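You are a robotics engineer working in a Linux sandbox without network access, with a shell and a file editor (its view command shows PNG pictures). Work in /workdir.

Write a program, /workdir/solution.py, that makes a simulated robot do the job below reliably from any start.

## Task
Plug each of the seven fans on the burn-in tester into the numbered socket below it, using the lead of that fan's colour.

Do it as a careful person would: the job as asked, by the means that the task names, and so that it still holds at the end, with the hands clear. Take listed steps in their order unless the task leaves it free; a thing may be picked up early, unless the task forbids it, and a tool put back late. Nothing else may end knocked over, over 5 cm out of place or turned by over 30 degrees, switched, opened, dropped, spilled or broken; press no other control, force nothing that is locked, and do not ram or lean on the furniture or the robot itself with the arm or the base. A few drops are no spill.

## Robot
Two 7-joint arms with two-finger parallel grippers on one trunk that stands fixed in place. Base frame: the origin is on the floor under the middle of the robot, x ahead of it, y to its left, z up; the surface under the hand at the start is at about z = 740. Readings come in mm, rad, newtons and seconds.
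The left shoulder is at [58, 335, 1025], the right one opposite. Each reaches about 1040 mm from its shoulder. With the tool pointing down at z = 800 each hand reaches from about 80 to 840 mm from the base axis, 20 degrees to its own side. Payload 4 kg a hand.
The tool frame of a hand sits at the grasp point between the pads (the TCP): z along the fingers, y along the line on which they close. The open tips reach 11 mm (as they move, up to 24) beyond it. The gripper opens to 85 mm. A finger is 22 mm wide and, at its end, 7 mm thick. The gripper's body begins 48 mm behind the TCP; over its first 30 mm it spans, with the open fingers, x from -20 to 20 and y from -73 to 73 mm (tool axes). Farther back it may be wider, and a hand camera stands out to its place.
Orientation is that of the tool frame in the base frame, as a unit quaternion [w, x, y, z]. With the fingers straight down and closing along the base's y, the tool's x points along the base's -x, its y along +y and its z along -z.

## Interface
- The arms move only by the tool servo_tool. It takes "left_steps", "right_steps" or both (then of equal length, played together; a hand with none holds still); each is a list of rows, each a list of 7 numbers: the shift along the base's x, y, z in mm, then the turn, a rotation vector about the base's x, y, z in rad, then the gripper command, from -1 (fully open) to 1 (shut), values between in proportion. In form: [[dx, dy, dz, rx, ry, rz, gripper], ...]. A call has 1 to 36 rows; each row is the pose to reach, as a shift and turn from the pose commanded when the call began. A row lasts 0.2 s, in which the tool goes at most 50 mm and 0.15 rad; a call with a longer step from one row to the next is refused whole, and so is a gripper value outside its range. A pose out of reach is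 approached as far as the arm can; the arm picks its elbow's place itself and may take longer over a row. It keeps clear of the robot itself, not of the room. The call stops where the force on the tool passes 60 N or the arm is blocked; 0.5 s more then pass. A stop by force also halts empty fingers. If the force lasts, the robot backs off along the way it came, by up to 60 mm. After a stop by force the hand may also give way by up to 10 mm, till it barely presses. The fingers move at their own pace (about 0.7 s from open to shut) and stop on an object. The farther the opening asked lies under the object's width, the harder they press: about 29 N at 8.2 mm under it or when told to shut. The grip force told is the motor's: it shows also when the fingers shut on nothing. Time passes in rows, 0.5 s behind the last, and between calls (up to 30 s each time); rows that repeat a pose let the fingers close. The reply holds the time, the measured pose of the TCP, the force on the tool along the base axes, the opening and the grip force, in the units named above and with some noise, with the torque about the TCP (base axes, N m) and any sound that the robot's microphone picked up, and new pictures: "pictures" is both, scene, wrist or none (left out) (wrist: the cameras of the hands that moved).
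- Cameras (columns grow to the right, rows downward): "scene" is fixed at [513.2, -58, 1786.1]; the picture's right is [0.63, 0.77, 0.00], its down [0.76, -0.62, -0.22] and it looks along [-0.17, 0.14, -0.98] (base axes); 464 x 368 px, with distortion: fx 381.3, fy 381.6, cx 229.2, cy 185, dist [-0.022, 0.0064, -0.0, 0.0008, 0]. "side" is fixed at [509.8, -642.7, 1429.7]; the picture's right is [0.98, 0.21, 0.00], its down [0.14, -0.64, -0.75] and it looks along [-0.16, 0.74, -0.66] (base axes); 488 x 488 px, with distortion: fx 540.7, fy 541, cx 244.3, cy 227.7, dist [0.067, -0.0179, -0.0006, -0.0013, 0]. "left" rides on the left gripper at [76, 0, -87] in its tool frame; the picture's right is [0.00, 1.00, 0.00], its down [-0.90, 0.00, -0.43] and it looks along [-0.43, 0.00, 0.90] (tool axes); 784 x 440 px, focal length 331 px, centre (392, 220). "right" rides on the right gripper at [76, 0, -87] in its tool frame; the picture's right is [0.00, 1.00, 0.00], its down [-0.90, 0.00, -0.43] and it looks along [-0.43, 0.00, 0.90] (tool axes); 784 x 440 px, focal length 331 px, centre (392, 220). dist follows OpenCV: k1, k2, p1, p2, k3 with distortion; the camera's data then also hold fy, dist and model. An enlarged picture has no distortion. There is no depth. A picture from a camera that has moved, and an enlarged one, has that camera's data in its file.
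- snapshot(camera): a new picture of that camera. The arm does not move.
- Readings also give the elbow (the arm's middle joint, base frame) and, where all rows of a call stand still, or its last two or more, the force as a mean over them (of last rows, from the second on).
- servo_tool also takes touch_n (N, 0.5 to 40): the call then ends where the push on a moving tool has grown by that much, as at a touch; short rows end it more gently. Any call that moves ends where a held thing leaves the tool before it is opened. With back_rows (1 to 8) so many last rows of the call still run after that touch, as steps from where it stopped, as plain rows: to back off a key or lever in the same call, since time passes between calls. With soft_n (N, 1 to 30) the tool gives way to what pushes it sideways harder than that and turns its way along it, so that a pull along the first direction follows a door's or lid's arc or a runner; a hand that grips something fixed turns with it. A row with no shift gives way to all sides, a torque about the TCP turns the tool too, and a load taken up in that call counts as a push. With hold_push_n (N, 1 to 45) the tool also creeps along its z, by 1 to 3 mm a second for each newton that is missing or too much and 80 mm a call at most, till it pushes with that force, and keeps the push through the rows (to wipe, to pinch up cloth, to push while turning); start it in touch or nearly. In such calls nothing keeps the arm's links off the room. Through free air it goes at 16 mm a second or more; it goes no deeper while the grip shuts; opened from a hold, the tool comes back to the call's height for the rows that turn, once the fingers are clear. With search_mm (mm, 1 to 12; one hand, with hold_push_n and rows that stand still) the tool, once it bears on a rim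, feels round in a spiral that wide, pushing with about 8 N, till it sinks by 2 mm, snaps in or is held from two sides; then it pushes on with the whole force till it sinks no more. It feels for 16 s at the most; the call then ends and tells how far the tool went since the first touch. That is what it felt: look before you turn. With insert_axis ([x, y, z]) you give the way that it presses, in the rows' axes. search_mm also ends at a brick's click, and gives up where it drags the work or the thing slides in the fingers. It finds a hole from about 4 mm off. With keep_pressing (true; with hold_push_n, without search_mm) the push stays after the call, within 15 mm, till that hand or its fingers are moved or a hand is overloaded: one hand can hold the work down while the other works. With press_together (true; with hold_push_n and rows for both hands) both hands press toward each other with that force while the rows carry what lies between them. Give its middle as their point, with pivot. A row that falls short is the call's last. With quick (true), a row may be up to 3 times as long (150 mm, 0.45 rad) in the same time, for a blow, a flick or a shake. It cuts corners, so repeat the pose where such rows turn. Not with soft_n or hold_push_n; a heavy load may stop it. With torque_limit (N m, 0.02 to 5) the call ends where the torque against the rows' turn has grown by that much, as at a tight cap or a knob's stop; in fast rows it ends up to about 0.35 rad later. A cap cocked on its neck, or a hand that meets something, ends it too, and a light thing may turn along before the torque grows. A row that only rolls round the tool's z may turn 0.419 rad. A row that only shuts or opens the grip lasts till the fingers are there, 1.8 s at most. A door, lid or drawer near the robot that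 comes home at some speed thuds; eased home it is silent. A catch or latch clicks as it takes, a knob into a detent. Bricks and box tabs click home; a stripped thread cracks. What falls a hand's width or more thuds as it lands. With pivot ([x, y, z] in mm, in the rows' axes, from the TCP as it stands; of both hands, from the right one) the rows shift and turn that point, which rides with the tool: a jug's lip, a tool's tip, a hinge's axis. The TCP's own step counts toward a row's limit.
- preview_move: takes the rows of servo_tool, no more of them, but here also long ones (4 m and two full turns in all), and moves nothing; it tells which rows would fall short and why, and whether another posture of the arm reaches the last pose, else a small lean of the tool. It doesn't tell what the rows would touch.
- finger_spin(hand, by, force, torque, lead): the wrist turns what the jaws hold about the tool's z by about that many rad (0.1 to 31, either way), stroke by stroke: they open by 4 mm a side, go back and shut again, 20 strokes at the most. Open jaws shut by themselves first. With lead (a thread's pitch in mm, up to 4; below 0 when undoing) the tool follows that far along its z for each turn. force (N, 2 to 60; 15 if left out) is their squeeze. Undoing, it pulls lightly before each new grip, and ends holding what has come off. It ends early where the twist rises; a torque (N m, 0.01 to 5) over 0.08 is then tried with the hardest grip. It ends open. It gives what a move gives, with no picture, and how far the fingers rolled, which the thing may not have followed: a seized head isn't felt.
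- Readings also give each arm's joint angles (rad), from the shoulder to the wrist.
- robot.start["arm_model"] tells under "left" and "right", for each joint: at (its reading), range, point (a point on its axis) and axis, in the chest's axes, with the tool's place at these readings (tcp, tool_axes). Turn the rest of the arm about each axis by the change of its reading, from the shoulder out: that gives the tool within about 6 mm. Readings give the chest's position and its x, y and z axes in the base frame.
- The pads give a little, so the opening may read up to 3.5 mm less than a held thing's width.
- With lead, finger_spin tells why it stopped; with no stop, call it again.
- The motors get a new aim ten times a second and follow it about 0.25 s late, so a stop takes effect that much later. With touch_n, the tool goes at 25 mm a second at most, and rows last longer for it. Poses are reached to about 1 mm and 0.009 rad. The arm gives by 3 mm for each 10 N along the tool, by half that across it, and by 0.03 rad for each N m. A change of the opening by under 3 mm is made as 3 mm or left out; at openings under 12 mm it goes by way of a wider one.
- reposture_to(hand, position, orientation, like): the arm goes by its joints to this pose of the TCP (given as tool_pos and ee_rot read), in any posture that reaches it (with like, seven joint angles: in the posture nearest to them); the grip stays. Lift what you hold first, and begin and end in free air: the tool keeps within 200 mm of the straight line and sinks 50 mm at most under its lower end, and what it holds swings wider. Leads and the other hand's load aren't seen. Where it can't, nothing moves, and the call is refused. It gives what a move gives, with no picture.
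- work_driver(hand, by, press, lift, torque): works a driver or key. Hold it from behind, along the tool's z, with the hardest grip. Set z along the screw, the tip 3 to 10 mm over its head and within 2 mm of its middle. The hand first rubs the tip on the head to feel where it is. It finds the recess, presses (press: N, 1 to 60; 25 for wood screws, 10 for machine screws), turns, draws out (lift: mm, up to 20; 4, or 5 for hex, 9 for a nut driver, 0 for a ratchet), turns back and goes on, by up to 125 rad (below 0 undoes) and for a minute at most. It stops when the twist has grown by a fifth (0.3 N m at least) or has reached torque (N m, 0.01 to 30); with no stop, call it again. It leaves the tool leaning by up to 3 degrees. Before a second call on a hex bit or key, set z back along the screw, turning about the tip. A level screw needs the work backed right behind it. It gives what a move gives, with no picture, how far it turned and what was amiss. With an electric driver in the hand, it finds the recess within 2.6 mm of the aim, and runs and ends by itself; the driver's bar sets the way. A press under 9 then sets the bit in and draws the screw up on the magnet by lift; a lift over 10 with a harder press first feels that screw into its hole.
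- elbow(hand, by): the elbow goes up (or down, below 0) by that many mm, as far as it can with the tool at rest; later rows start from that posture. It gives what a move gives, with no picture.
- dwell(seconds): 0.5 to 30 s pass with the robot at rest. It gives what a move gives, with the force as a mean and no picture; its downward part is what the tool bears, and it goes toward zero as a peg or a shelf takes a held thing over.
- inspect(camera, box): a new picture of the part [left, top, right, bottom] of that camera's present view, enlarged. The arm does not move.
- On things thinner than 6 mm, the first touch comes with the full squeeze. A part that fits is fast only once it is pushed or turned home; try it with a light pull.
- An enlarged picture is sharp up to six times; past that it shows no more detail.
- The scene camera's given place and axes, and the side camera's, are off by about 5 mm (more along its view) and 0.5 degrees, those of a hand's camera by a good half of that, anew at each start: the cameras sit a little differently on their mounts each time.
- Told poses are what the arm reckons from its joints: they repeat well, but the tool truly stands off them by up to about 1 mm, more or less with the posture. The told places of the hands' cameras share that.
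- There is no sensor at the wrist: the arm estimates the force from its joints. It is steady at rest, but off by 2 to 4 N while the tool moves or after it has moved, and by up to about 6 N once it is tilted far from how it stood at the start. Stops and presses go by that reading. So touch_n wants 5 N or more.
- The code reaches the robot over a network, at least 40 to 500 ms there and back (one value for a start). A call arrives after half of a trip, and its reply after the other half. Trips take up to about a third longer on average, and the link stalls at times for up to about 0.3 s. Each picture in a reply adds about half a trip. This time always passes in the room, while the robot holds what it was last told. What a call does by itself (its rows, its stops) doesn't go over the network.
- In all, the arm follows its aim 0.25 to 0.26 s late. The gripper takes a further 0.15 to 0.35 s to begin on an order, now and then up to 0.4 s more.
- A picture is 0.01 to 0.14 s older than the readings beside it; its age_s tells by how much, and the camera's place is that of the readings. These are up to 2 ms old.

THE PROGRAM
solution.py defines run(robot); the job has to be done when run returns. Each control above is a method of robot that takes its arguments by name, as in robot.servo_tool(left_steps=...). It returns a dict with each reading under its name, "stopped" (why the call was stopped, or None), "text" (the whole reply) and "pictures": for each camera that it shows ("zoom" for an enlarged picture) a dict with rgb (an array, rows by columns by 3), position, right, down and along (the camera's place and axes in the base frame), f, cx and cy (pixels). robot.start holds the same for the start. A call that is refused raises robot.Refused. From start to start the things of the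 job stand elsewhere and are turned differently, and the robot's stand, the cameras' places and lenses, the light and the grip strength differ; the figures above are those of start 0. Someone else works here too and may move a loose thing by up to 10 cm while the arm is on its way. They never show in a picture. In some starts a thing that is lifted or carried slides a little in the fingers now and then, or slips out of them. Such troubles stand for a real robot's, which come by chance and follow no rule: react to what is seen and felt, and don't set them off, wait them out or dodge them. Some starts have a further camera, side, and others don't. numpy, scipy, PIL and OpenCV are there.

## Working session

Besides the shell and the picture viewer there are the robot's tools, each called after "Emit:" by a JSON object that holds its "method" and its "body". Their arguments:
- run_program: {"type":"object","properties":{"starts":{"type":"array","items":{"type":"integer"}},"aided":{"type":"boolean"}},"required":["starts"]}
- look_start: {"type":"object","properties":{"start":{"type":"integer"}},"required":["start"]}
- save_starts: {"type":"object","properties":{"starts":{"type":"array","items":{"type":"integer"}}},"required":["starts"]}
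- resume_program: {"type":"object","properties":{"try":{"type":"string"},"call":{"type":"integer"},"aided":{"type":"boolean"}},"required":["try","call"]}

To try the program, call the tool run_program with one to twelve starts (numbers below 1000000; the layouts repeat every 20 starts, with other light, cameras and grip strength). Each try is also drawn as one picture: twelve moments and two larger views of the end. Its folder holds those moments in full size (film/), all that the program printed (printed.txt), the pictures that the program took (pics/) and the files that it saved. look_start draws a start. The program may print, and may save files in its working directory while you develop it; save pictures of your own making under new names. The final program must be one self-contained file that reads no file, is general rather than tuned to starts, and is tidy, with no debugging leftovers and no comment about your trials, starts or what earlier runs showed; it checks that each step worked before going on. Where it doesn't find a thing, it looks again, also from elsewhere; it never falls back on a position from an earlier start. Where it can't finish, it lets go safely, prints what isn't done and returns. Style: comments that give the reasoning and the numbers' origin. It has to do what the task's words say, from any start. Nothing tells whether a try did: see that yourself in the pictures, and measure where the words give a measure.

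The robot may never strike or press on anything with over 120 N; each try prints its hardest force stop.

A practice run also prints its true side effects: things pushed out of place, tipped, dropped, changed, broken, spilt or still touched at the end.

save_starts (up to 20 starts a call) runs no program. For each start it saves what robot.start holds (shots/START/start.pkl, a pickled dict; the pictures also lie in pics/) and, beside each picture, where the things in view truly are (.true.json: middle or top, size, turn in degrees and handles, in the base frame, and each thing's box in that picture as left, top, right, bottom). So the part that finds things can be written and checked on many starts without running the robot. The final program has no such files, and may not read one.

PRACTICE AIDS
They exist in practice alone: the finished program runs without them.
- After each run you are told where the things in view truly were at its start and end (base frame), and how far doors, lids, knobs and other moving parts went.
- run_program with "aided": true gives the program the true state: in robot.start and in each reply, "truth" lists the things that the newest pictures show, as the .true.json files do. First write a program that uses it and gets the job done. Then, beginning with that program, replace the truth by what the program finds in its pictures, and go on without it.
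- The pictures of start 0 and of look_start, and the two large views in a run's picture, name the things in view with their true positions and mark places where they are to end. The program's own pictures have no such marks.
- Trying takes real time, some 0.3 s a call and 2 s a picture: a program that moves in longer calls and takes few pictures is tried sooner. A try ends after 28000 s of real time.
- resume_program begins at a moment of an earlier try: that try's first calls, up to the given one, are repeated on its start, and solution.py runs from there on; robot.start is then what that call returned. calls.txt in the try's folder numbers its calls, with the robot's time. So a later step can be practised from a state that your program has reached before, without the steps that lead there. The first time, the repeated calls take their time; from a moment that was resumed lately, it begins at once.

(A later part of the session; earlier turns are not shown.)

```bash
cd /workdir && ls && ls src runs && wc -l src/*.py && cat src/a_head.py src/b_view.py
```

```text
ba0.pkl
ba0.py
ba1.pkl
ba1.py
build.py
dev.py
fitdims.py
m2.py
mont.py
pics
runs
shots
solution.py
src
start0
t3.py
t_det.py
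t_det2.py
t_top.py
tri.py
v
vis0.py
xlib.py
runs:
002_start1
003_start0
004_start0
005_start0
006_start0
007_start0
007_start2
007_start4
007_start9
008_start0
009_start0
010_start0
011_start1
011_start10
011_start2
011_start3
011_start4
011_start5
011_start6
011_start7
011_start8
011_start9
012_start0
012_start11
012_start12
012_start13
012_start14
012_start15
012_start16
012_start17
012_start18
012_start19
013_start10
014_start2

src:
a_head.py
b_view.py
c_plug.py
d_arm.py
e_job.py
z_dev.py
   71 src/a_head.py
  197 src/b_view.py
  203 src/c_plug.py
   82 src/d_arm.py
  147 src/e_job.py
   18 src/z_dev.py
  718 total
"""Plug the seven fans of the burn-in tester into their sockets.

Only the hand cameras are used. All places are in the tester's frame, in mm:
the origin lies on the table under socket 4, x runs into the panel, y to the
left and z up.
"""
from dataclasses import dataclass

import cv2
import numpy as np
from scipy.optimize import linear_sum_assignment
from scipy.spatial.transform import Rotation

# The tester, as triangulated from enlarged hand-camera pictures.
SOCKETS = np.array([[0.0, 240.0 - 80.0 * i, 30.0] for i in range(7)])
PORTS = SOCKETS + [49.6, -40.0, 52.0]   # each fan's port, above its socket
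PANEL_TOP = 51.3                        # height of the panel's upper edge
PANEL_LENGTH, PANEL_MIDDLE = 600.0, -20.0
TABLE_Z = 740.0                         # base frame, from the robot's data sheet

# Hues of the leads and their fans in degrees; white has none.
HUES = {"pink": 346, "orange": 21, "yellow": 45, "green": 145,
        "blue": 214, "purple": 266, "white": None}

# The gripper, from its data sheet.
FULL_OPENING = 85.0
FINGER_WIDTH, FINGER_THICKNESS = 22.0, 7.5
TOOL_DOWN = np.diag([-1.0, 1.0, -1.0])  # fingers down, closing along y
FINGER_REACH = 24.0                     # tips beyond the TCP when nearly shut

# The hand cameras in the tool frame, from their data sheet.
CAMERA_PLACE = np.array([76.0, 0.0, -87.0])
CAMERA_AXES = np.array([[0, 1, 0], [-0.90, 0, -0.43], [-0.43, 0, 0.90]])
CAMERA_FOCAL, CAMERA_CENTRE = 331.0, np.array([392, 220])


class Trouble(Exception):
    """A step did not work; the text says how that showed."""


def turn(yaw=0.0, pitch=0.0, roll=0.0):
    """Rotation matrix; a positive pitch lifts the x axis."""
    return Rotation.from_euler("ZYX", [yaw, -pitch, roll]).as_matrix()


def angles(rotation):
    """Yaw, pitch and roll of a rotation matrix, as `turn` takes them."""
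    return Rotation.from_matrix(rotation).as_euler("ZYX") * [1, -1, 1]


def ramp(value, low, high):
    return np.clip((value - low) / (high - low), 0.0, 1.0)


def peak_offset(before, at, after):
    """Where a parabola through three evenly spaced values has its top."""
    return 0.5 * (before - after) / np.minimum(before - 2 * at + after, -1e-9)


def robust_solve(misses, x, prior, spread, rounds):
    """Gauss-Newton from x on misses given in standard deviations; outliers lose
    weight. The result is also held to `prior`, within about `spread`."""
    for _ in range(rounds):
        r = misses(x)
        jacobian = np.array([(misses(x + 1e-5 * e) - r) / 1e-5 for e in np.eye(len(x))])
        weighted = jacobian / (1 + (r / 2) ** 2)
        x = x - np.linalg.solve(weighted @ jacobian.T + np.diag(spread ** -2.0),
                                weighted @ r + (x - prior) / spread ** 2)
    return x


# ---------------------------------------------------------------- pictures

class View:
    """A hand-camera picture, placed in the frame given by `origin` and `axes`.

    `mount` corrects the camera's told pose: a shift and a turn in its own axes.
    """

    def __init__(self, picture, mount, origin, axes):
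        self.picture = picture
        self.rgb = picture["rgb"]
        self.focal = picture["f"]
        self.centre = np.array([picture["cx"], picture["cy"]]) - 0.5  # to pixel indices
        told = np.array([picture["right"], picture["down"], picture["along"]])
        self.place = (picture["position"] + mount[:3] @ told - origin) @ axes
        self.axes = Rotation.from_rotvec(mount[3:]).as_matrix() @ told @ axes
        self.strengths = {}

    def pixels(self, points):
        seen = (np.asarray(points, float) - self.place) @ self.axes.T
        return self.centre + self.focal * seen[..., :2] / np.maximum(seen[..., 2:], 1e-3)

    def on_plane(self, pixels, axis, value):
        """The points seen at these pixels whose coordinate `axis` is `value`."""
        flat = (np.asarray(pixels, float) - self.centre) / self.focal
        rays = flat @ self.axes[:2] + self.axes[2]
        return self.place + rays * ((value - self.place[axis]) / rays[..., axis:axis + 1])

    def scale(self, point):
        """Pixels per mm at a point."""
        return self.focal / max((np.asarray(point) - self.place) @ self.axes[2], 1.0)

    def shows(self, point, margin):
        u, v = self.pixels(point)
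        rows, columns = self.rgb.shape[:2]
        return margin < u < columns - margin and margin < v < rows - margin

    def sample(self, image, points):
        return read_pixels(image, self.pixels(points))

    def strength(self, colour):
        """How strongly each pixel shows a lead's colour, in grey levels.

        It is linear in the pixel's values, so a blurred edge stays in its place.
        """
        if colour not in self.strengths:
            rgb = cv2.GaussianBlur(self.rgb.astype(np.float32), (0, 0), 0.6)
            level = 2 * rgb.min(2) - rgb.max(2) if HUES[colour] is None else chroma(rgb, HUES[colour])[0]
            self.strengths[colour] = level.astype(np.float32)
        return self.strengths[colour]

    def masks(self):
        """Per colour, 0 to 1: whether a pixel shows that lead rather than the green table."""
        hue, saturation, value = cv2.split(cv2.cvtColor(self.rgb.astype(np.float32), cv2.COLOR_RGB2HSV))
        table = (abs(hue - 155) < 40) & (saturation > 0.12) & (value > 35)
        table[:8, :8] = True    # never empty
        brightness = np.percentile(value[table], 60)
        # The weakest lead has as much chroma as the table has brightness, white is twice
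        # as bright and green three times as green; the steps lie about half way.
        steps = {"white": 1.3 * brightness,
                 "green": max(1.9 * np.percentile(self.strength("green")[table], 60), 0.35 * brightness)}
        strongest = np.max([self.strength(colour) for colour in HUES if HUES[colour]], axis=0)
        masks = {}
        for colour in HUES:
            strength = self.strength(colour)
            mask = ramp(strength / steps.get(colour, 0.55 * brightness), 0.75, 1.25)
            masks[colour] = (mask * (strength >= strongest)).astype(np.float32)
        return masks


def read_pixels(image, pixels):
    pixels = pixels.astype(np.float32)
    return cv2.remap(image, pixels[..., 0], pixels[..., 1], cv2.INTER_LINEAR)


def chroma(rgb, hue):
    """The parts of a colour's chroma along a hue and across it."""
    a = rgb[..., 0] - (rgb[..., 1] + rgb[..., 2]) / 2
    b = (rgb[..., 1] - rgb[..., 2]) * 0.866
    cos, sin = np.cos(np.radians(hue)), np.sin(np.radians(hue))
    return a * cos + b * sin, b * cos - a * sin


def grid(xs, ys, zs):
    """Points of a plane along the axes: two ranges and one number."""
    return np.stack(np.meshgrid(xs, ys, zs, indexing="ij"), -1).squeeze()


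# -------------------------------------------------------------- the tester

def find_panel_edge(views):
    """Place and yaw of the long edge between the dark panel and the light top.

    The views are in the base frame. Returns None unless most of the edge shows.
    """
    images = []
    for view in views:
        light = np.log(cv2.GaussianBlur(view.rgb.min(2).astype(np.float32), (0, 0), 1) + 15)
        valid = np.ones_like(light)
        valid[268:] = 0     # the open fingers begin at this row
        images.append(np.dstack([light * valid, valid]))
    plane = grid(np.arange(-250, 300, 2.0), np.arange(-600, 700, 2.0), 0.0)
    best_score, best = 0.25, None    # an edge seen whole scores up to 0.6
    for yaw in np.radians(np.arange(-15, 15.1, 0.5)):
        points = plane @ turn(yaw).T + [550, 0, TABLE_Z + PANEL_TOP]
        total = sum(view.sample(image, points) for view, image in zip(views, images))
        seen = total[..., 1] > 0.99
        light = total[..., 0] / np.maximum(total[..., 1], 1e-3)
        rise = np.where(seen[8:] & seen[:-8], np.clip(light[8:] - light[:-8], 0, 1) - 0.4, 0)
        score = cv2.blur(rise, (int(PANEL_LENGTH / 2), 7), borderType=cv2.BORDER_CONSTANT)
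        i, j = np.unravel_index(score.argmax(), score.shape)
        if score[i, j] > best_score:
            origin = points[i + 4, j] - turn(yaw) @ [0, PANEL_MIDDLE, PANEL_TOP]
            best_score, best = score[i, j], (origin, yaw)
    return best


def match_hole(view, hole, reach_y, reach_z):
    """Where an empty socket or port really shows, as a pixel, or None.

    The upright face round the expected place is resampled and compared with a
    drawing: a white frame and a bright rim round a socket, a dark slot for a port.
    """
    if not view.shows(hole, 12):
        return None
    step = 0.25
    is_socket = hole[2] < PANEL_TOP
    half_y, half_z = (18.0, 14.5) if is_socket else (8.0, 6.0)

    def face(y, z):
        return grid(0.0, np.arange(-y, y + step / 2, step), np.arange(-z, z + step / 2, step))

    def box(width, height):
        inside = ramp([width / 2, height / 2] - abs(face(half_y, half_z)[..., 1:]), -step / 2, step / 2)
        return inside.prod(-1)

    if is_socket:
        drawing = box(31, 26) - box(28.6, 24) + box(14.6, 6.8) - 1.3 * box(13.4, 5.6)
    else:
        drawing = -box(9.5, 3.7)
    per_mm = np.linalg.norm(view.pixels(hole + np.eye(3)[1:]) - view.pixels(hole), axis=1)
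    blur = 0.7 / per_mm / step      # the camera blurs by about 0.7 px
    drawing = cv2.GaussianBlur(drawing.astype(np.float32), (0, 0), sigmaX=blur[1], sigmaY=blur[0])
    seen = view.sample(view.rgb.astype(np.float32).mean(2), hole + face(half_y + reach_y, half_z + reach_z))
    fit = cv2.matchTemplate(seen, drawing, cv2.TM_CCOEFF_NORMED)
    i, j = np.unravel_index(fit.argmax(), fit.shape)
    inner = 0 < i < fit.shape[0] - 1 and 0 < j < fit.shape[1] - 1
    if not inner or fit[i, j] < (0.7 if is_socket else 0.82):
        return None
    shift = [0, (i + peak_offset(*fit[i - 1:i + 2, j])) * step - reach_y,
             (j + peak_offset(*fit[i, j - 1:j + 2])) * step - reach_z]
    return view.pixels(hole + shift)


def adjust_camera(pictures, origin, yaw):
    """Fit the camera's mount and the tester's pose to the holes in several pictures.

    Returns the mount, the origin, the yaw and how many holes fit within a pixel.
    """
    holes = np.vstack([SOCKETS, PORTS])
    start = np.r_[np.zeros(6), origin, yaw]
    # Mount: a good half of 5 mm and 0.5 degrees (data sheet). Tester: the rough find.
    spread = np.r_[3, 3, 3, 0.006, 0.006, 0.006, 10, 20, 10, 0.03]

    def views(x):
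        return [View(picture, x[:6], x[6:9], turn(x[9])) for picture in pictures]

    def misses(x):
        return np.concatenate([(view.pixels(holes[list(found)]) - np.reshape(list(found.values()), (-1, 2)))
                               for view, found in zip(views(x), sightings)])

    x = start
    for reach_y, reach_z, noise in ((25, 14, 2.0), (6, 6, 0.5), (3, 3, 0.3)):
        sightings = [{n: pixel for n, hole in enumerate(holes)
                      if (pixel := match_hole(view, hole, reach_y, reach_z)) is not None}
                     for view in views(x)]
        x = robust_solve(lambda x: misses(x).ravel() / noise, x, start, spread, 8)
    return x[:6], x[6:9], x[9], int((np.linalg.norm(misses(x), axis=1) < 1).sum())


def fan_colours(views):
    """The colour name of each fan, read beside its port; every name is used once."""
    cost = np.zeros((7, 7))
    for i, port in enumerate(PORTS):
        # The empty port shows, so nothing hides that end face.
        clear = [view for view in views if match_hole(view, port, 3, 3) is not None]
        if not clear:
            raise Trouble(f"fan {i + 1} was not seen")
        patch = port + grid(0.0, [-9.0, -7.0, 7.0, 9.0], [-3.0, 0.0, 3.0, 6.0])
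        rgb = np.median([view.sample(view.rgb, patch) for view in clear], axis=(0, 1, 2))
        for j, hue in enumerate(HUES.values()):
            along, across = chroma(rgb / rgb.max(), hue or 0)
            wanted = 0.0 if hue is None else 0.4    # the fans are pastel
            cost[i, j] = (along - wanted) ** 2 + across ** 2
    return [list(HUES)[j] for j in linear_sum_assignment(cost)[1]]
```

```bash
cd /workdir && cat src/c_plug.py src/d_arm.py
```

```text
# --------------------------------------------------------------- the plugs

def ring(x, width, height, radius):
    """Corner points of a rounded rectangle across a plug's axis."""
    arc = np.linspace(0, np.pi / 2, 4)
    corner = np.c_[width / 2 - radius + radius * np.cos(arc), height / 2 - radius + radius * np.sin(arc)]
    points = np.vstack([corner * sign for sign in ([1, 1], [1, -1], [-1, 1], [-1, -1])])
    return np.c_[np.full(len(points), x), points]


class Kind:
    """A plug's shape, measured in enlarged pictures. Its frame sits in the middle
    of the coloured body, with x toward the metal tip."""

    def __init__(self, name, length, width, height, tip, holes):
        self.name, self.length, self.width, self.height = name, length, width, height
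        self.tip, self.holes = tip, holes
        front = self.front = length / 2
        self.body = np.vstack([ring(front, width - 1, height - 1, 2.3), ring(front - 0.5, width, height, 2.8),
                               ring(2 - front, width, height, 2.8), ring(-front, width - 4, height - 2.4, 2.2)])
        self.sleeve = np.vstack([ring(-front, 5.6, 5.6, 2.8), ring(-front - 8, 4.6, 4.6, 2.3)])
        self.cord = np.vstack([ring(-front - 8, 3.6, 3.6, 1.8), ring(-front - 16, 3.6, 3.6, 1.8)])
        self.metal = np.vstack([ring(front, width - 4.5, height / 2, 1), ring(front + tip, width - 4.5, height / 2, 1)])


WIDE = Kind("wide", 24.0, 17.0, 9.2, 8.5, SOCKETS)
SMALL = Kind("small", 22.0, 12.5, 8.3, 6.5, PORTS)


@dataclass
class Plug:
    colour: str
    kind: Kind
    pose: np.ndarray        # x, y, z, yaw, pitch, roll
    quality: float = 0.0    # the share of its outline that the pictures confirmed

    @property
    def rotation(self):
        return turn(*self.pose[3:])

    def points(self, own):
        """Points given in the plug's own frame."""
        return np.asarray(own, float) @ self.rotation.T + self.pose[:3]


def outline(view, plug):
    """Points round a plug's outline in its own frame, with the picture's outward normals."""
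    parts = []
    for corners, count in ((plug.kind.body, 72), (plug.kind.sleeve, 20)):
        pixels = view.pixels(plug.points(corners))
        order = cv2.convexHull(pixels.astype(np.float32), returnPoints=False)[:, 0]
        order = np.r_[order, order[0]]
        sides = np.diff(pixels[order], axis=0)
        lengths = np.linalg.norm(sides, axis=1)
        ends = np.cumsum(lengths)
        along = (np.arange(count) + 0.5) * ends[-1] / count
        side = np.searchsorted(ends, along)
        share = (1 - (ends[side] - along) / lengths[side])[:, None]
        points = corners[order[side]] * (1 - share) + corners[order[side + 1]] * share
        normals = sides[side][:, ::-1] * [1, -1] / lengths[side, None]
        parts.append((points, normals, pixels[order].astype(np.float32)))
    kept = []
    for (points, normals, _), (_, _, other) in (parts, parts[::-1]):
        # No edge shows where body, sleeve and cord run into each other.
        margin = 0.7 * view.scale(plug.pose[:3])
        free = np.array([cv2.pointPolygonTest(other, tuple(p), True) < -margin
                         for p in view.pixels(plug.points(points))])
        free &= points[:, 0] > -plug.kind.front - 7.9
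        kept.append((points[free], normals[free]))
    return [np.vstack(part) for part in zip(*kept)]


def find_edges(view, plug, reach, held):
    """Look along each outline normal, `reach` mm either way, for the colour's end.

    Returns the outline points, their normals, the edges' pixels, and which were found.
    """
    points, normals = outline(view, plug)
    if held:    # the pads mirror the plug's colour, so its sides show no true edge
        free = abs(points[:, 1]) < plug.kind.width / 2 - 0.8
        points, normals = points[free], normals[free]
    pixels = view.pixels(plug.points(points))
    strength = view.strength(plug.colour)
    half = max(reach * view.scale(plug.pose[:3]), 1.5)
    steps = np.arange(-np.ceil(half) - 2.5, np.ceil(half) + 2.6, 0.5)
    profile = read_pixels(strength, pixels[:, None] + steps[:, None] * normals[:, None])
    fall = profile[:, :-4] - profile[:, 4:]     # over two pixels
    offsets = steps[2:-2]
    best = 3 + (fall * np.exp(-0.5 * (offsets / half) ** 2))[:, 3:-3].argmax(1)
    rows = np.arange(len(best))
    top = grid(np.linspace(-8, 8, 5), np.linspace(-3, 3, 3), plug.kind.height / 2)
    level = np.median(view.sample(strength, plug.points(top)))
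    found = (fall[rows, best] > max(0.1 * level, 6)) & (profile[rows, best + 7] < 0.7 * profile[rows, best - 3])
    fine = np.clip(peak_offset(fall[rows, best - 1], fall[rows, best], fall[rows, best + 1]), -1, 1)
    return points, normals, pixels + (offsets[best] + 0.5 * fine)[:, None] * normals, found


def fit_plug(views, guess, spread, held=False):
    """Refine a plug's pose on its outline in the views; `spread` says how far
    each number of the guess may be off."""
    plug = Plug(guess.colour, guess.kind, guess.pose)

    def misses(pose):
        moved = Plug(plug.colour, plug.kind, pose)
        return [((view.pixels(moved.points(points)) - pixels) * normals).sum(1)[found] / view.scale(pose[:3])
                for view, (points, normals, pixels, found) in zip(views, edges)]

    for reach in (3.0, 1.5, 0.8):
        edges = [find_edges(view, plug, reach, held) for view in views]
        # Neighbouring edge points err alike, about 16 of them; so the guess counts 16 times.
        plug.pose = robust_solve(lambda pose: np.concatenate(misses(pose)) / (0.15 * reach),
                                 plug.pose, guess.pose, np.array(spread) / 4, 4)
    plug.quality = min((abs(miss) < max(0.5, 0.8 / view.scale(plug.pose[:3]))).sum() / max(len(edge[0]), 1)
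                       for view, miss, edge in zip(views, misses(plug.pose), edges))
    return plug


LYING = [10, 10, 0.4, 0.6, 0.04, 0.04]     # how far a guessed pose on the table may be off
GOOD = 0.55                                # outline share from which a plug counts as seen


def paint(view, plug, parts, corner, shape):
    """A plug's parts as this view shows them on a 1 mm map of the plane z = 4."""
    image = np.zeros(shape, np.uint8)
    for part in parts:
        flat = view.on_plane(view.pixels(plug.points(part)), 2, 4.0)[:, 1::-1] - corner[::-1]
        cv2.fillConvexPoly(image, cv2.convexHull(np.round(flat * 8).astype(np.int32)), 1, shift=3)
    return image


class Map:
    """The table below the camera as one view shows it, a pixel to the mm."""

    def __init__(self, view, seated):
        self.view = view
        self.corner = np.round(view.place[:2] - [110, 165])
        self.points = grid(self.corner[0] + np.arange(290), self.corner[1] + np.arange(330), 4.0)
        before_panel = self.points[..., 0] < -1
        self.masks = {colour: view.sample(mask, self.points) * before_panel for colour, mask in view.masks().items()}
        self.anything = np.max(list(self.masks.values()), axis=0)
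        for plug in seated:
            self.masks[plug.colour][self.silhouette(plug, 2)] = 0

    def covers(self, plug):
        """Whether a plug lies in the part that shows well: under 30 degrees from plumb."""
        return abs(plug.pose[1] - self.view.place[1]) < 135 and all(
            self.view.shows(end, 4) for end in plug.points([[-22, 0, 0], [14, 0, 0]]))

    def silhouette(self, plug, margin):
        kind = plug.kind
        image = paint(self.view, plug, (kind.metal, kind.body, kind.sleeve, kind.cord),
                      self.corner, self.anything.shape)
        return cv2.dilate(image, np.ones((2 * margin + 1,) * 2, np.uint8)) > 0

    def plugs(self, colour, kinds):
        """The plugs of a colour that lie on the table, by kind."""
        own = self.masks[colour]
        # A plug fills a 10 mm square; a cord, 3.6 mm thick, fills less than half of it.
        thick = cv2.GaussianBlur(cv2.blur(own, (10, 10)), (0, 0), 2)
        # Another lead may lie across a plug, so it counts neither for nor against.
        evidence = np.pad(np.maximum(own, 0.5 * self.anything), 45).astype(np.float32)
        fits = []
        for _ in range(4):
            i, j = np.unravel_index(thick.argmax(), thick.shape)
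            if thick[i, j] < 0.55:
                break
            cv2.circle(thick, (int(j), int(i)), 13, 0, -1)
            for kind in kinds:
                guesses = self.guess_poses(colour, kind, evidence[i:i + 91, j:j + 91], self.points[i, j])
                fits += [fit_plug([self.view], guess, LYING) for guess in guesses]
        found = {}
        for plug in sorted(fits, key=lambda plug: -plug.quality - 0.3 * self.has_cord(plug)):
            apart = all(np.linalg.norm(plug.pose[:2] - other.pose[:2]) > 11 for other in found.values())
            if apart and plug.quality > GOOD and self.covers(plug):
                found.setdefault(plug.kind, plug)
        return found

    def has_cord(self, plug):
        """0 to 1: whether a cord runs on from the sleeve. It tells the plug's ends apart."""
        behind = plug.points(grid(-plug.kind.front - np.array([11, 14, 17]), np.arange(-3, 4), 0.0))
        return self.read(self.masks[plug.colour], behind).max(1).mean()

    def read(self, image, points):
        """A map's values where the view shows these points."""
        flat = self.view.on_plane(self.view.pixels(points), 2, 4.0)
        return read_pixels(image, flat[..., 1::-1] - self.corner[::-1])

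    def guess_poses(self, colour, kind, window, middle):
        """The pose whose silhouette best covers a 91 mm window's colour, and
        the best one that points the other way."""
        scored = []
        for yaw in np.radians(np.arange(-180, 180, 15)):
            plug = Plug(colour, kind, np.array([middle[0], middle[1], kind.height / 2, yaw, 0, 0]))
            inside = paint(self.view, plug, (kind.body, kind.sleeve, kind.cord), middle[:2] - 36, (73, 73))
            around = cv2.dilate(inside, np.ones((7, 7), np.uint8)) - inside
            kernel = inside / max(inside.sum(), 1) - around / max(around.sum(), 1)
            score = cv2.matchTemplate(window, kernel.astype(np.float32), cv2.TM_CCORR)
            plug.pose[:2] += np.array(np.unravel_index(score.argmax(), score.shape)) - 9
            scored.append((score.max(), plug))
        ranked = [plug for score, plug in sorted(scored, key=lambda pair: -pair[0]) if score > 0.45]
        return ranked[:1] + [plug for plug in ranked if np.cos(plug.pose[3] - ranked[0].pose[3]) < 0][:1]


# ---------------------------------------------------------------- the arms

class Arm:
    """One arm and its camera. Poses are in the tester's frame as this arm sees it
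    (the base frame until the tester is found). The hand's axes are those of the
    tester when the fingers point down and close along y."""

    def __init__(self, robot, side):
        self.robot, self.side = robot, side
        self.reply = robot.start
        self.origin, self.axes = np.zeros(3), np.eye(3)
        self.mount = np.zeros(6)
        self.gap = FULL_OPENING     # the opening last asked for

    def reading(self, name):
        return np.array(self.reply[f"{self.side}_{name}"])

    @property
    def place(self):
        return (self.reading("tool_pos") - self.origin) @ self.axes

    @property
    def rotation(self):
        w, x, y, z = self.reading("ee_rot")
        return self.axes.T @ Rotation.from_quat([x, y, z, w]).as_matrix() @ TOOL_DOWN

    @property
    def force(self):
        return self.reading("force") @ self.axes

    def play(self, shifts, turns, pictures="none", **options):
        """One call of servo_tool; returns whether it ran to its end."""
        grip = 1 - 2 * self.gap / FULL_OPENING
        rows = [[*map(float, self.axes @ shift), *map(float, self.axes @ spin), float(grip)]
                for shift, spin in zip(shifts, turns)]
        self.reply = self.robot.servo_tool(**{f"{self.side}_steps": rows}, pictures=pictures, **options)
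        return not self.reply["stopped"]

    def shift(self, by, spin=np.zeros(3), step=40.0, rest=0, **options):
        """Go straight on from the commanded pose, then stand for `rest` rows."""
        count = int(max(np.linalg.norm(by) / step, np.linalg.norm(spin) / 0.12)) + 1
        shares = np.r_[np.arange(1, count + 1) / count, np.ones(rest)]
        return self.play(np.outer(shares, by), np.outer(shares, spin), **options)

    def move(self, place, rotation=None, **options):
        """Go straight to a pose; returns whether nothing stopped the hand."""
        spin = np.zeros(3) if rotation is None else Rotation.from_matrix(rotation @ self.rotation.T).as_rotvec()
        return self.shift(place - self.place, spin, **options)

    def reach(self, place, rotation=None, **options):
        """Go straight to a pose that has to be free."""
        if not self.move(place, rotation, **options) or np.linalg.norm(self.place - place) > 6:
            raise Trouble(f"the {self.side} hand did not get to {np.round(place)}")

    def travel(self, place, rotation, height, **options):
        """Go to a pose by way of a level path at `height` or above."""
        if self.place[2] < height - 5:
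            self.reach([*self.place[:2], height])
        if place[2] < height - 5:
            self.reach([*place[:2], height], rotation)
        self.reach(place, rotation, **options)

    def set_gap(self, gap):
        """Open or shut the fingers; returns the opening that they reach."""
        self.gap = gap
        self.shift(np.zeros(3), rest=2)
        return float(self.reading("opening"))

    def view(self, picture=None):
        """The last reply's picture, or the one given, as a View."""
        return View(picture or self.reply["pictures"][self.side], self.mount, self.origin, self.axes)

    def close_up(self, point, width, height):
        """An enlarged picture of `width` by `height` px round a point."""
        camera = self.place + self.rotation @ TOOL_DOWN @ CAMERA_PLACE
        x, y, z = CAMERA_AXES @ TOOL_DOWN @ self.rotation.T @ (point - camera)
        half = np.array([width, height]) // 2
        middle = np.clip(CAMERA_CENTRE + CAMERA_FOCAL * np.array([x, y]) / z, half, 2 * CAMERA_CENTRE - half)
        box = [int(edge) for edge in (*(middle - half), *(middle + half))]
        return self.view(self.robot.inspect(camera=self.side, box=box)["pictures"]["zoom"])
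```

```bash
cd /workdir && cat src/e_job.py src/z_dev.py build.py dev.py
```

```text
# ----------------------------------------------------------------- the job

CLEAR = 150.0       # TCP height at which the fingers pass over the fans (97 high) and the cords


class Job:
    def __init__(self, robot):
        self.left, self.right = Arm(robot, "left"), Arm(robot, "right")
        self.colours = None
        self.seated = set()
        self.seen = {}
        self.busy = None

    def park(self, arm):
        side = 1 if arm is self.left else -1
        place = (np.array([330, 400 * side, TABLE_Z + 300]) - arm.origin) @ arm.axes
        arm.travel(place, arm.axes.T, min(place[2], arm.place[2] + 150))

    def use(self, arm):
        if self.busy not in (None, arm):
            self.park(self.busy)
        self.busy = arm

    def survey(self):
        views = []
        for arm, y in ((self.left, 220), (self.right, -150)):
            arm.reach(np.array([400, y, TABLE_Z + 320]), turn(pitch=0.45), rest=2, pictures="wrist")
            views.append(arm.view())
        found = find_panel_edge(views)
        log('edge', found) #D
        if found is None:
            raise Trouble("the tester was not found")
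        origin, yaw = found
        self.park(self.right)
        views = []
        for arm, side in ((self.left, 1), (self.right, -1)):
            self.use(arm)
            arm.origin, arm.axes = origin, turn(yaw)
            pictures = []
            for x, y, z, swing, pitch in ((-30, 160, 150, 0, 25), (-60, 120, 95, 20, 10), (-60, 120, 95, -20, 10),
                                          (-60, 60, 65, 0, 20), (-10, 40, 130, 0, 0)):
                arm.reach(np.array([x, y * side, z]), turn(*np.radians([swing, pitch])), rest=2, pictures="wrist")
                pictures.append(arm.reply["pictures"][arm.side])
            arm.mount, origin, yaw, count = adjust_camera(pictures, origin, yaw)
            log('calib', arm.mount, origin, np.degrees(yaw), count) #D
            arm.origin, arm.axes = origin, turn(yaw)
            views += [arm.view(picture) for picture in pictures]
        self.colours = fan_colours(views)
        log(self.colours) #D

    def arm_for(self, number):
        y = (self.left.origin + self.left.axes @ SOCKETS[number])[1]
        return self.left if y > 40 else self.right

    def seated_plug(self, number, kind):
        return Plug(self.colours[number], kind, np.r_[kind.holes[number] - [kind.front + 1, 0, 0], 0, 0, 0])

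    def locate(self, arm, number, kind):
        colour = self.colours[number]
        x, y = -60.0, kind.holes[number][1]
        for _ in range(2):
            arm.travel(np.array([min(x + 20, -20), y, CLEAR]), turn(), CLEAR, rest=1, pictures="wrist")
            table = Map(arm.view(), [x, y], [self.seated_plug(*task) for task in self.seated])
            plugs = [plug for plug in table.plugs(colour) if plug.kind is kind]
            log('seen', [(p.quality, p.pose) for p in plugs]) #D
            if not plugs:
                raise Trouble("the plug was not seen")
            x0, y0 = x, y
            x, y = plugs[0].pose[:2]
            if abs(y - y0) < 50 and x > -130:
                break
        return plugs[0], table

    def pick(self, arm, number, kind):
        arm.gap = kind.width + 9
        plug, table = self.locate(arm, number, kind)
        back = [11.0 - kind.front + 1.5 if kind is SMALL else 0.5, 0, 0]
        rotation = turn(plug.pose[3])
        arm.travel(np.r_[(plug.pose[:3] - rotation @ back)[:2], 55], rotation, CLEAR, rest=1)
        view = arm.close_up(plug.pose[:3], 160, 130)
        plug = fit_plug([view], plug, LYING)
        log('hover', plug.quality, plug.pose); sketch(view, plug, 'hover') #D
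        if plug.quality < GOOD:
            raise Trouble("the plug was not where it had been seen")
        rotation = turn(plug.pose[3])
        place = (plug.pose[:3] - rotation @ back)[:2]
        arm.reach(np.r_[place, 40], rotation)
        free = arm.move(np.r_[place, FINGER_REACH + 1.5], rotation, touch_n=7, step=3)
        log('down', free, arm.place, arm.force) #D
        opening = arm.set_gap(0)
        log('shut', opening, arm.place, arm.force) #D
        if abs(opening - kind.width) > 1.5:
            raise Trouble(f"the fingers shut to {opening} mm")
        return np.array([back[0], 0, kind.height / 2 - arm.place[2]])

    def insert(self, arm, number, kind, held):
        hole = kind.holes[number]
        ahead = np.array([kind.front + kind.tip, 0, 0])
        before = hole - ahead - held - [10, 0, 0]
        arm.reach(np.r_[min(arm.place[0], -35), arm.place[1], before[2] + 3], step=15)
        arm.reach(before, turn(), step=15)
        arm.reach(before, turn(), rest=1)
        guess = Plug(self.colours[number], kind, np.r_[arm.place + arm.rotation @ held, Rotation.from_matrix(arm.rotation).as_euler("ZYX") * [1, -1, 1]])
        view = arm.close_up(guess.pose[:3] + [8, 0, 0], 130, 150)
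        plug = fit_plug([view], guess, np.array([3, 1, 3, 0.02, 0.1, 0.02]))
        log('held', plug.quality, plug.pose - guess.pose, 'tip', plug.points(ahead) - hole); sketch(view, plug, 'held') #D
        keep('held', picture=view.picture, mount=arm.mount, origin=arm.origin, axes=arm.axes, guess=guess.pose, kind=kind.name, colour=guess.colour, number=number, place=arm.place, rotation=arm.rotation) #D
        start = before + [8, hole[1] - plug.points(ahead)[1] + arm.place[1] - before[1], 0]
        arm.reach(start)
        start = arm.place
        log('start', start - before) #D
        sent = 0
        for by in (6, 3, 3, 3, 3, 3):
            arm.shift(np.array([by, 0, 0]), step=2)
            sent += by
            log('push', sent, arm.place - start, arm.force, arm.reply.get('heard')) #D
            if arm.reply.get("heard") or arm.force[0] < -28:
                break
        snap = bool(arm.reply.get("heard"))
        arm.shift(np.array([arm.place[0] - start[0] - sent, 0, 0]), step=3)
        log('rest', arm.place - start, arm.force, 'true held', self.seated_plug(number, kind).pose[:3] - arm.place - held) #D
        keep('seated', snap=snap, place=arm.place, rotation=arm.rotation) #D
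        if not snap:
            raise Trouble("no snap")
        arm.set_gap(kind.width + 9)
        self.seated.add((number, kind))

    def run(self):
        self.survey()
        for kind, numbers in ((WIDE, range(6, -1, -1)), (SMALL, range(7))):
            for number in numbers:
                arm = self.arm_for(number)
                log('=====', self.colours[number], kind.name, arm.side, arm.reply['time']) #D
                try:
                    self.use(arm)
                    self.insert(arm, number, kind, self.pick(arm, number, kind))
                except Trouble as trouble:
                    print(self.colours[number], kind.name, trouble)
                    if arm.gap == 0 and arm.place[2] > 35:
                        arm.move(np.r_[-50, arm.place[1:]])
                        arm.move(np.r_[arm.place[:2], 28], touch_n=7)
                    arm.set_gap(kind.width + 9)
        self.park(self.busy)


def run(robot):
    Job(robot).run()


import pickle
np.set_printoptions(precision=2, suppress=True, linewidth=200)
_kept = []
_count = [0]
def log(*a):
    print(*[round(float(x), 2) if isinstance(x, (float, np.floating)) else x for x in a], file=open('trace.txt', 'a'))
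def keep(tag, **k):
    _kept.append((tag, k))
    with open('kept.pkl', 'ab') as f: pickle.dump((tag, k), f)
def sketch(view, plugs, tag):
    im = np.ascontiguousarray(view.rgb[..., ::-1])
    for p in (plugs if isinstance(plugs, list) else [plugs]):
        for part in (p.kind.body, p.kind.sleeve, p.kind.metal):
            cv2.polylines(im, [(cv2.convexHull(view.pixels(p.points(part)).astype(np.float32)) * 16).astype(np.int32)], True, (0, 0, 255), 1, cv2.LINE_AA, 4)
    _count[0] += 1
    cv2.imwrite(f's{_count[0]:03d}_{tag}.jpg', im); log(f'   -> s{_count[0]:03d}')
import sys,re,glob
final=len(sys.argv)>1 and sys.argv[1]=='final'
parts=sorted(glob.glob('/workdir/src/[a-y]_*.py'))
t=''.join(open(p).read() for p in parts)
if final: t=''.join(l for l in t.splitlines(True) if not l.rstrip().endswith('#D'))
else: t+=open('/workdir/src/z_dev.py').read()
open('/workdir/solution.py','w').write(t); compile(t,'solution.py','exec'); print(len(t.splitlines()),'lines')
import sys,pickle,time,json,glob,os
exec(''.join(l for p in sorted(glob.glob('/workdir/src/[a-y]_*.py')) for l in open(p) if not l.rstrip().endswith('#D')))
np.set_printoptions(precision=2,suppress=True,linewidth=170)
def load_pic(f):
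    j=json.load(open(f[:-4]+'.json')); j['rgb']=cv2.imread(f)[...,::-1].copy(); return j
def kept(d):
    out=[]
    if not os.path.exists(d+'/kept.pkl'): return out
    with open(d+'/kept.pkl','rb') as f:
        while True:
            try: out.append(pickle.load(f))
            except EOFError: return out
def kview(k): return View(k['picture'],k['mount'],k['origin'],k['axes'])
def draw(im,view,p,col=(255,0,0)):
    for part in (p.kind.body,p.kind.sleeve,p.kind.metal):
        cv2.polylines(im,[(cv2.convexHull(view.pixels(p.points(part)).astype(np.float32))*16).astype(np.int32)],True,col,1,cv2.LINE_AA,4)
```

View /workdir/start0/pics/000_side.png

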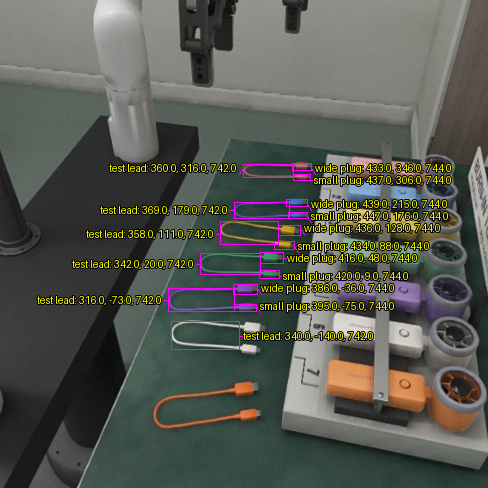

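```bash
cd /workdir && ls runs/009_start0 runs/011_start6 runs/011_start6/pics | head -80; cat t_det2.py; cat runs/009_start0/trace.txt | head -60
```

```text
runs/009_start0:
calls.txt
film
film.png
kept.pkl
pics
printed.txt
s001_hover.jpg
s002_held.jpg
s003_hover.jpg
s004_held.jpg
s005_hover.jpg
s006_held.jpg
s007_hover.jpg
s008_held.jpg
s009_hover.jpg
s010_held.jpg
s011_hover.jpg
s012_held.jpg
s013_hover.jpg
s014_held.jpg
s015_hover.jpg
s016_hover.jpg
s017_held.jpg
s018_hover.jpg
s019_held.jpg
s020_hover.jpg
s021_held.jpg
s022_hover.jpg
s023_held.jpg
s024_hover.jpg
s025_held.jpg
s026_hover.jpg
s027_held.jpg
solution.py
trace.txt

runs/011_start6:
calls.txt
film
film.png
kept.pkl
pics
printed.txt
solution.py
trace.txt

runs/011_start6/pics:
000_left.json
000_left.png
000_right.json
000_right.png
000_scene.json
000_scene.png
000_side.json
000_side.png
001_left.json
001_left.png
002_right.json
002_right.png
005_left.json
005_left.png
006_left.json
006_left.png
007_left.json
007_left.png
009_left.json
009_left.png
010_left.json
010_left.png
014_right.json
014_right.png
016_right.json
016_right.png
017_right.json
017_right.png
018_right.json
018_right.png
020_right.json
020_right.png
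exec(open('/workdir/dev.py').read())
t=time.time()
for d in sorted(glob.glob('/workdir/runs/01[12]_*'),key=lambda d:int(d.split('start')[1])):
    vs=[kview(k) for t_,k in kept(d) if t_=='over']
    if len(vs)<4: continue
    res={}
    for v in vs:
        M=Map(v,[])
        for c in HUES:
            for k,p in M.plugs(c,[WIDE,SMALL]).items(): res.setdefault((c,k.name),[]).append(p)
    msg=[]
    for c in HUES:
        for k in('wide','small'):
            ps=res.get((c,k),[])
            if not ps: msg.append(f'MISS {c} {k}'); continue
            P=np.array([p.pose for p in ps])
            if np.ptp(P[:,:2],axis=0).max()>2.5 or np.ptp(P[:,3])>.1 or abs(P[:,3]).max()>.8: msg.append(f'DIFF {c} {k} {P[:,[0,1,3]].tolist()}')
    qs=sorted((round(float(p.quality),2),k) for k,ps in res.items() for p in ps)
    print(d[-7:],msg,qs[:2])
print(time.time()-t)
edge (array([484.,  52., 740.]), np.float64(0.0))
calib [ 0.87  3.08  3.4  -0.01 -0.    0.  ] [485.9   48.66 740.1 ] 0.03 27
calib [ 0.59  0.67 -7.38  0.01 -0.    0.01] [483.41  50.98 739.54] 0.2 27
['pink', 'blue', 'yellow', 'green', 'purple', 'white', 'orange']
===== orange wide right 35.9
seen [(np.float64(0.9473684210526315), array([ -61.78, -273.27,    4.75,    0.34,   -0.  ,   -0.  ]))]
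hover 1.0 [ -62.27 -272.36    5.03    0.34    0.02   -0.  ]
   -> s001
down True [ -62.46 -272.46   25.36] [ 0.1 -0.  -1.1]
shut 17.2 [ -62.36 -272.46   25.66] [ 0.3  0.3 -0.6]
held 1.0 [ 2.74  0.41 -3.58  0.01  0.23 -0.01] tip [-7.96  1.12  0.89]
   -> s002
start [ 8.55 -0.9   0.4 ]
push 6 [ 2.6  -0.01 -1.1 ] [-3.7   0.91 -2.1 ] None
push 9 [ 3.6   0.19 -1.3 ] [-7.19  2.13 -0.2 ] None
push 12 [ 5.1   0.18 -1.1 ] [-10.6    0.84   2.1 ] None
push 15 [ 5.9   0.28 -0.9 ] [-13.29   1.85   2.8 ] None
push 18 [10.5   0.16 -1.  ] [-11.1    1.44   0.9 ] snap
rest [10.2   0.16 -1.2 ] [ 0.2  1.3 -3.8] true held [-1.25  0.74  0.8 ]
===== white wide right 61.9
seen [(np.float64(0.881578947368421), array([ -71.43, -164.51,    4.76,    0.06,    0.  ,   -0.01]))]
hover 0.85 [ -71.53 -164.21    5.03    0.06    0.02   -0.01]
   -> s003
down True [ -72.58 -164.13   25.16] [ 0.5  0.3 -0.1]
shut 17.2 [ -72.18 -164.03   25.66] [ 0.2  0.2 -0.1]
held 0.65 [-2.26  0.88  4.42  0.   -0.05  0.01] tip [-11.65   1.07   3.51]
   -> s004
start [ 8.03 -0.8   0.2 ]
push 6 [ 3.2  -0.11 -0.8 ] [-4.6   1.12 -1.1 ] None
push 9 [ 3.8   0.19 -0.8 ] [-7.19  1.63 -0.7 ] None
push 12 [ 5.4   0.08 -0.5 ] [-10.3    1.14   1.4 ] None
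push 15 [ 6.5   0.38 -0.8 ] [-13.9    0.75   3.  ] None
push 18 [10.8   0.36 -0.9 ] [-11.4    0.44   2.6 ] snap
rest [10.6   0.26 -1.1 ] [-1.29  2.4  -3.6 ] true held [-1.13  0.54  0.9 ]
===== purple wide right 84.8
seen [(np.float64(0.9868421052631579), array([-100.08,  -85.65,    4.71,    0.23,   -0.01,    0.02]))]
hover 1.0 [-99.86 -85.7    4.96   0.23   0.01   0.01]
   -> s005
down True [-99.81 -85.43  25.36] [ 0.8 -0.  -0.1]
shut 16.8 [-99.91 -85.53  25.36] [ 0.9 -0.1  0.1]
held 0.77 [-2.37  0.01  3.36 -0.02 -0.04 -0.02] tip [-11.98   0.48   3.09]
   -> s006
start [7.31 0.1  0.3 ]
push 6 [ 4.6  -0.12 -0.8 ] [-3.7   0.01 -3.1 ] None
push 9 [ 5.5  -0.12 -1.  ] [-6.9  -1.08 -1.3 ] None
push 12 [ 6.8  -0.22 -0.9 ] [-9.1  -1.37 -0.4 ] None
push 15 [ 7.4  -0.13 -0.9 ] [-12.1   -1.26   1.  ] None
push 18 [ 8.5  -0.03 -0.8 ] [-15.91  -2.34   2.4 ] None
push 21 [12.4  -0.24 -0.7 ] [-15.51  -1.85   1.4 ] snap
rest [12.   -0.24 -0.9 ] [-2.9  -0.89 -4.1 ] true held [-1.81  0.14  0.6 ]
===== green wide left 24.9
seen [(np.float64(1.0), array([-69.88,  -1.89,   4.52,   0.11,   0.01,  -0.  ]))]
hover 1.0 [-69.98  -1.79   4.63   0.11   0.02  -0.  ]
   -> s007
down True [-70.4   -1.53  25.2 ] [0.1 0.4 0.3]
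shut 16.8 [-70.3   -1.53  25.5 ] [0.2 0.5 0.8]
held 0.82 [-0.91 -0.13  1.66  0.02 -0.02  0.01] tip [-10.78   0.13   1.08]
   -> s008
start [7.6  0.35 0.7 ]
push 6 [ 3.9 -0.4 -1. ] [-4.9  0.2 -1.5] None
```

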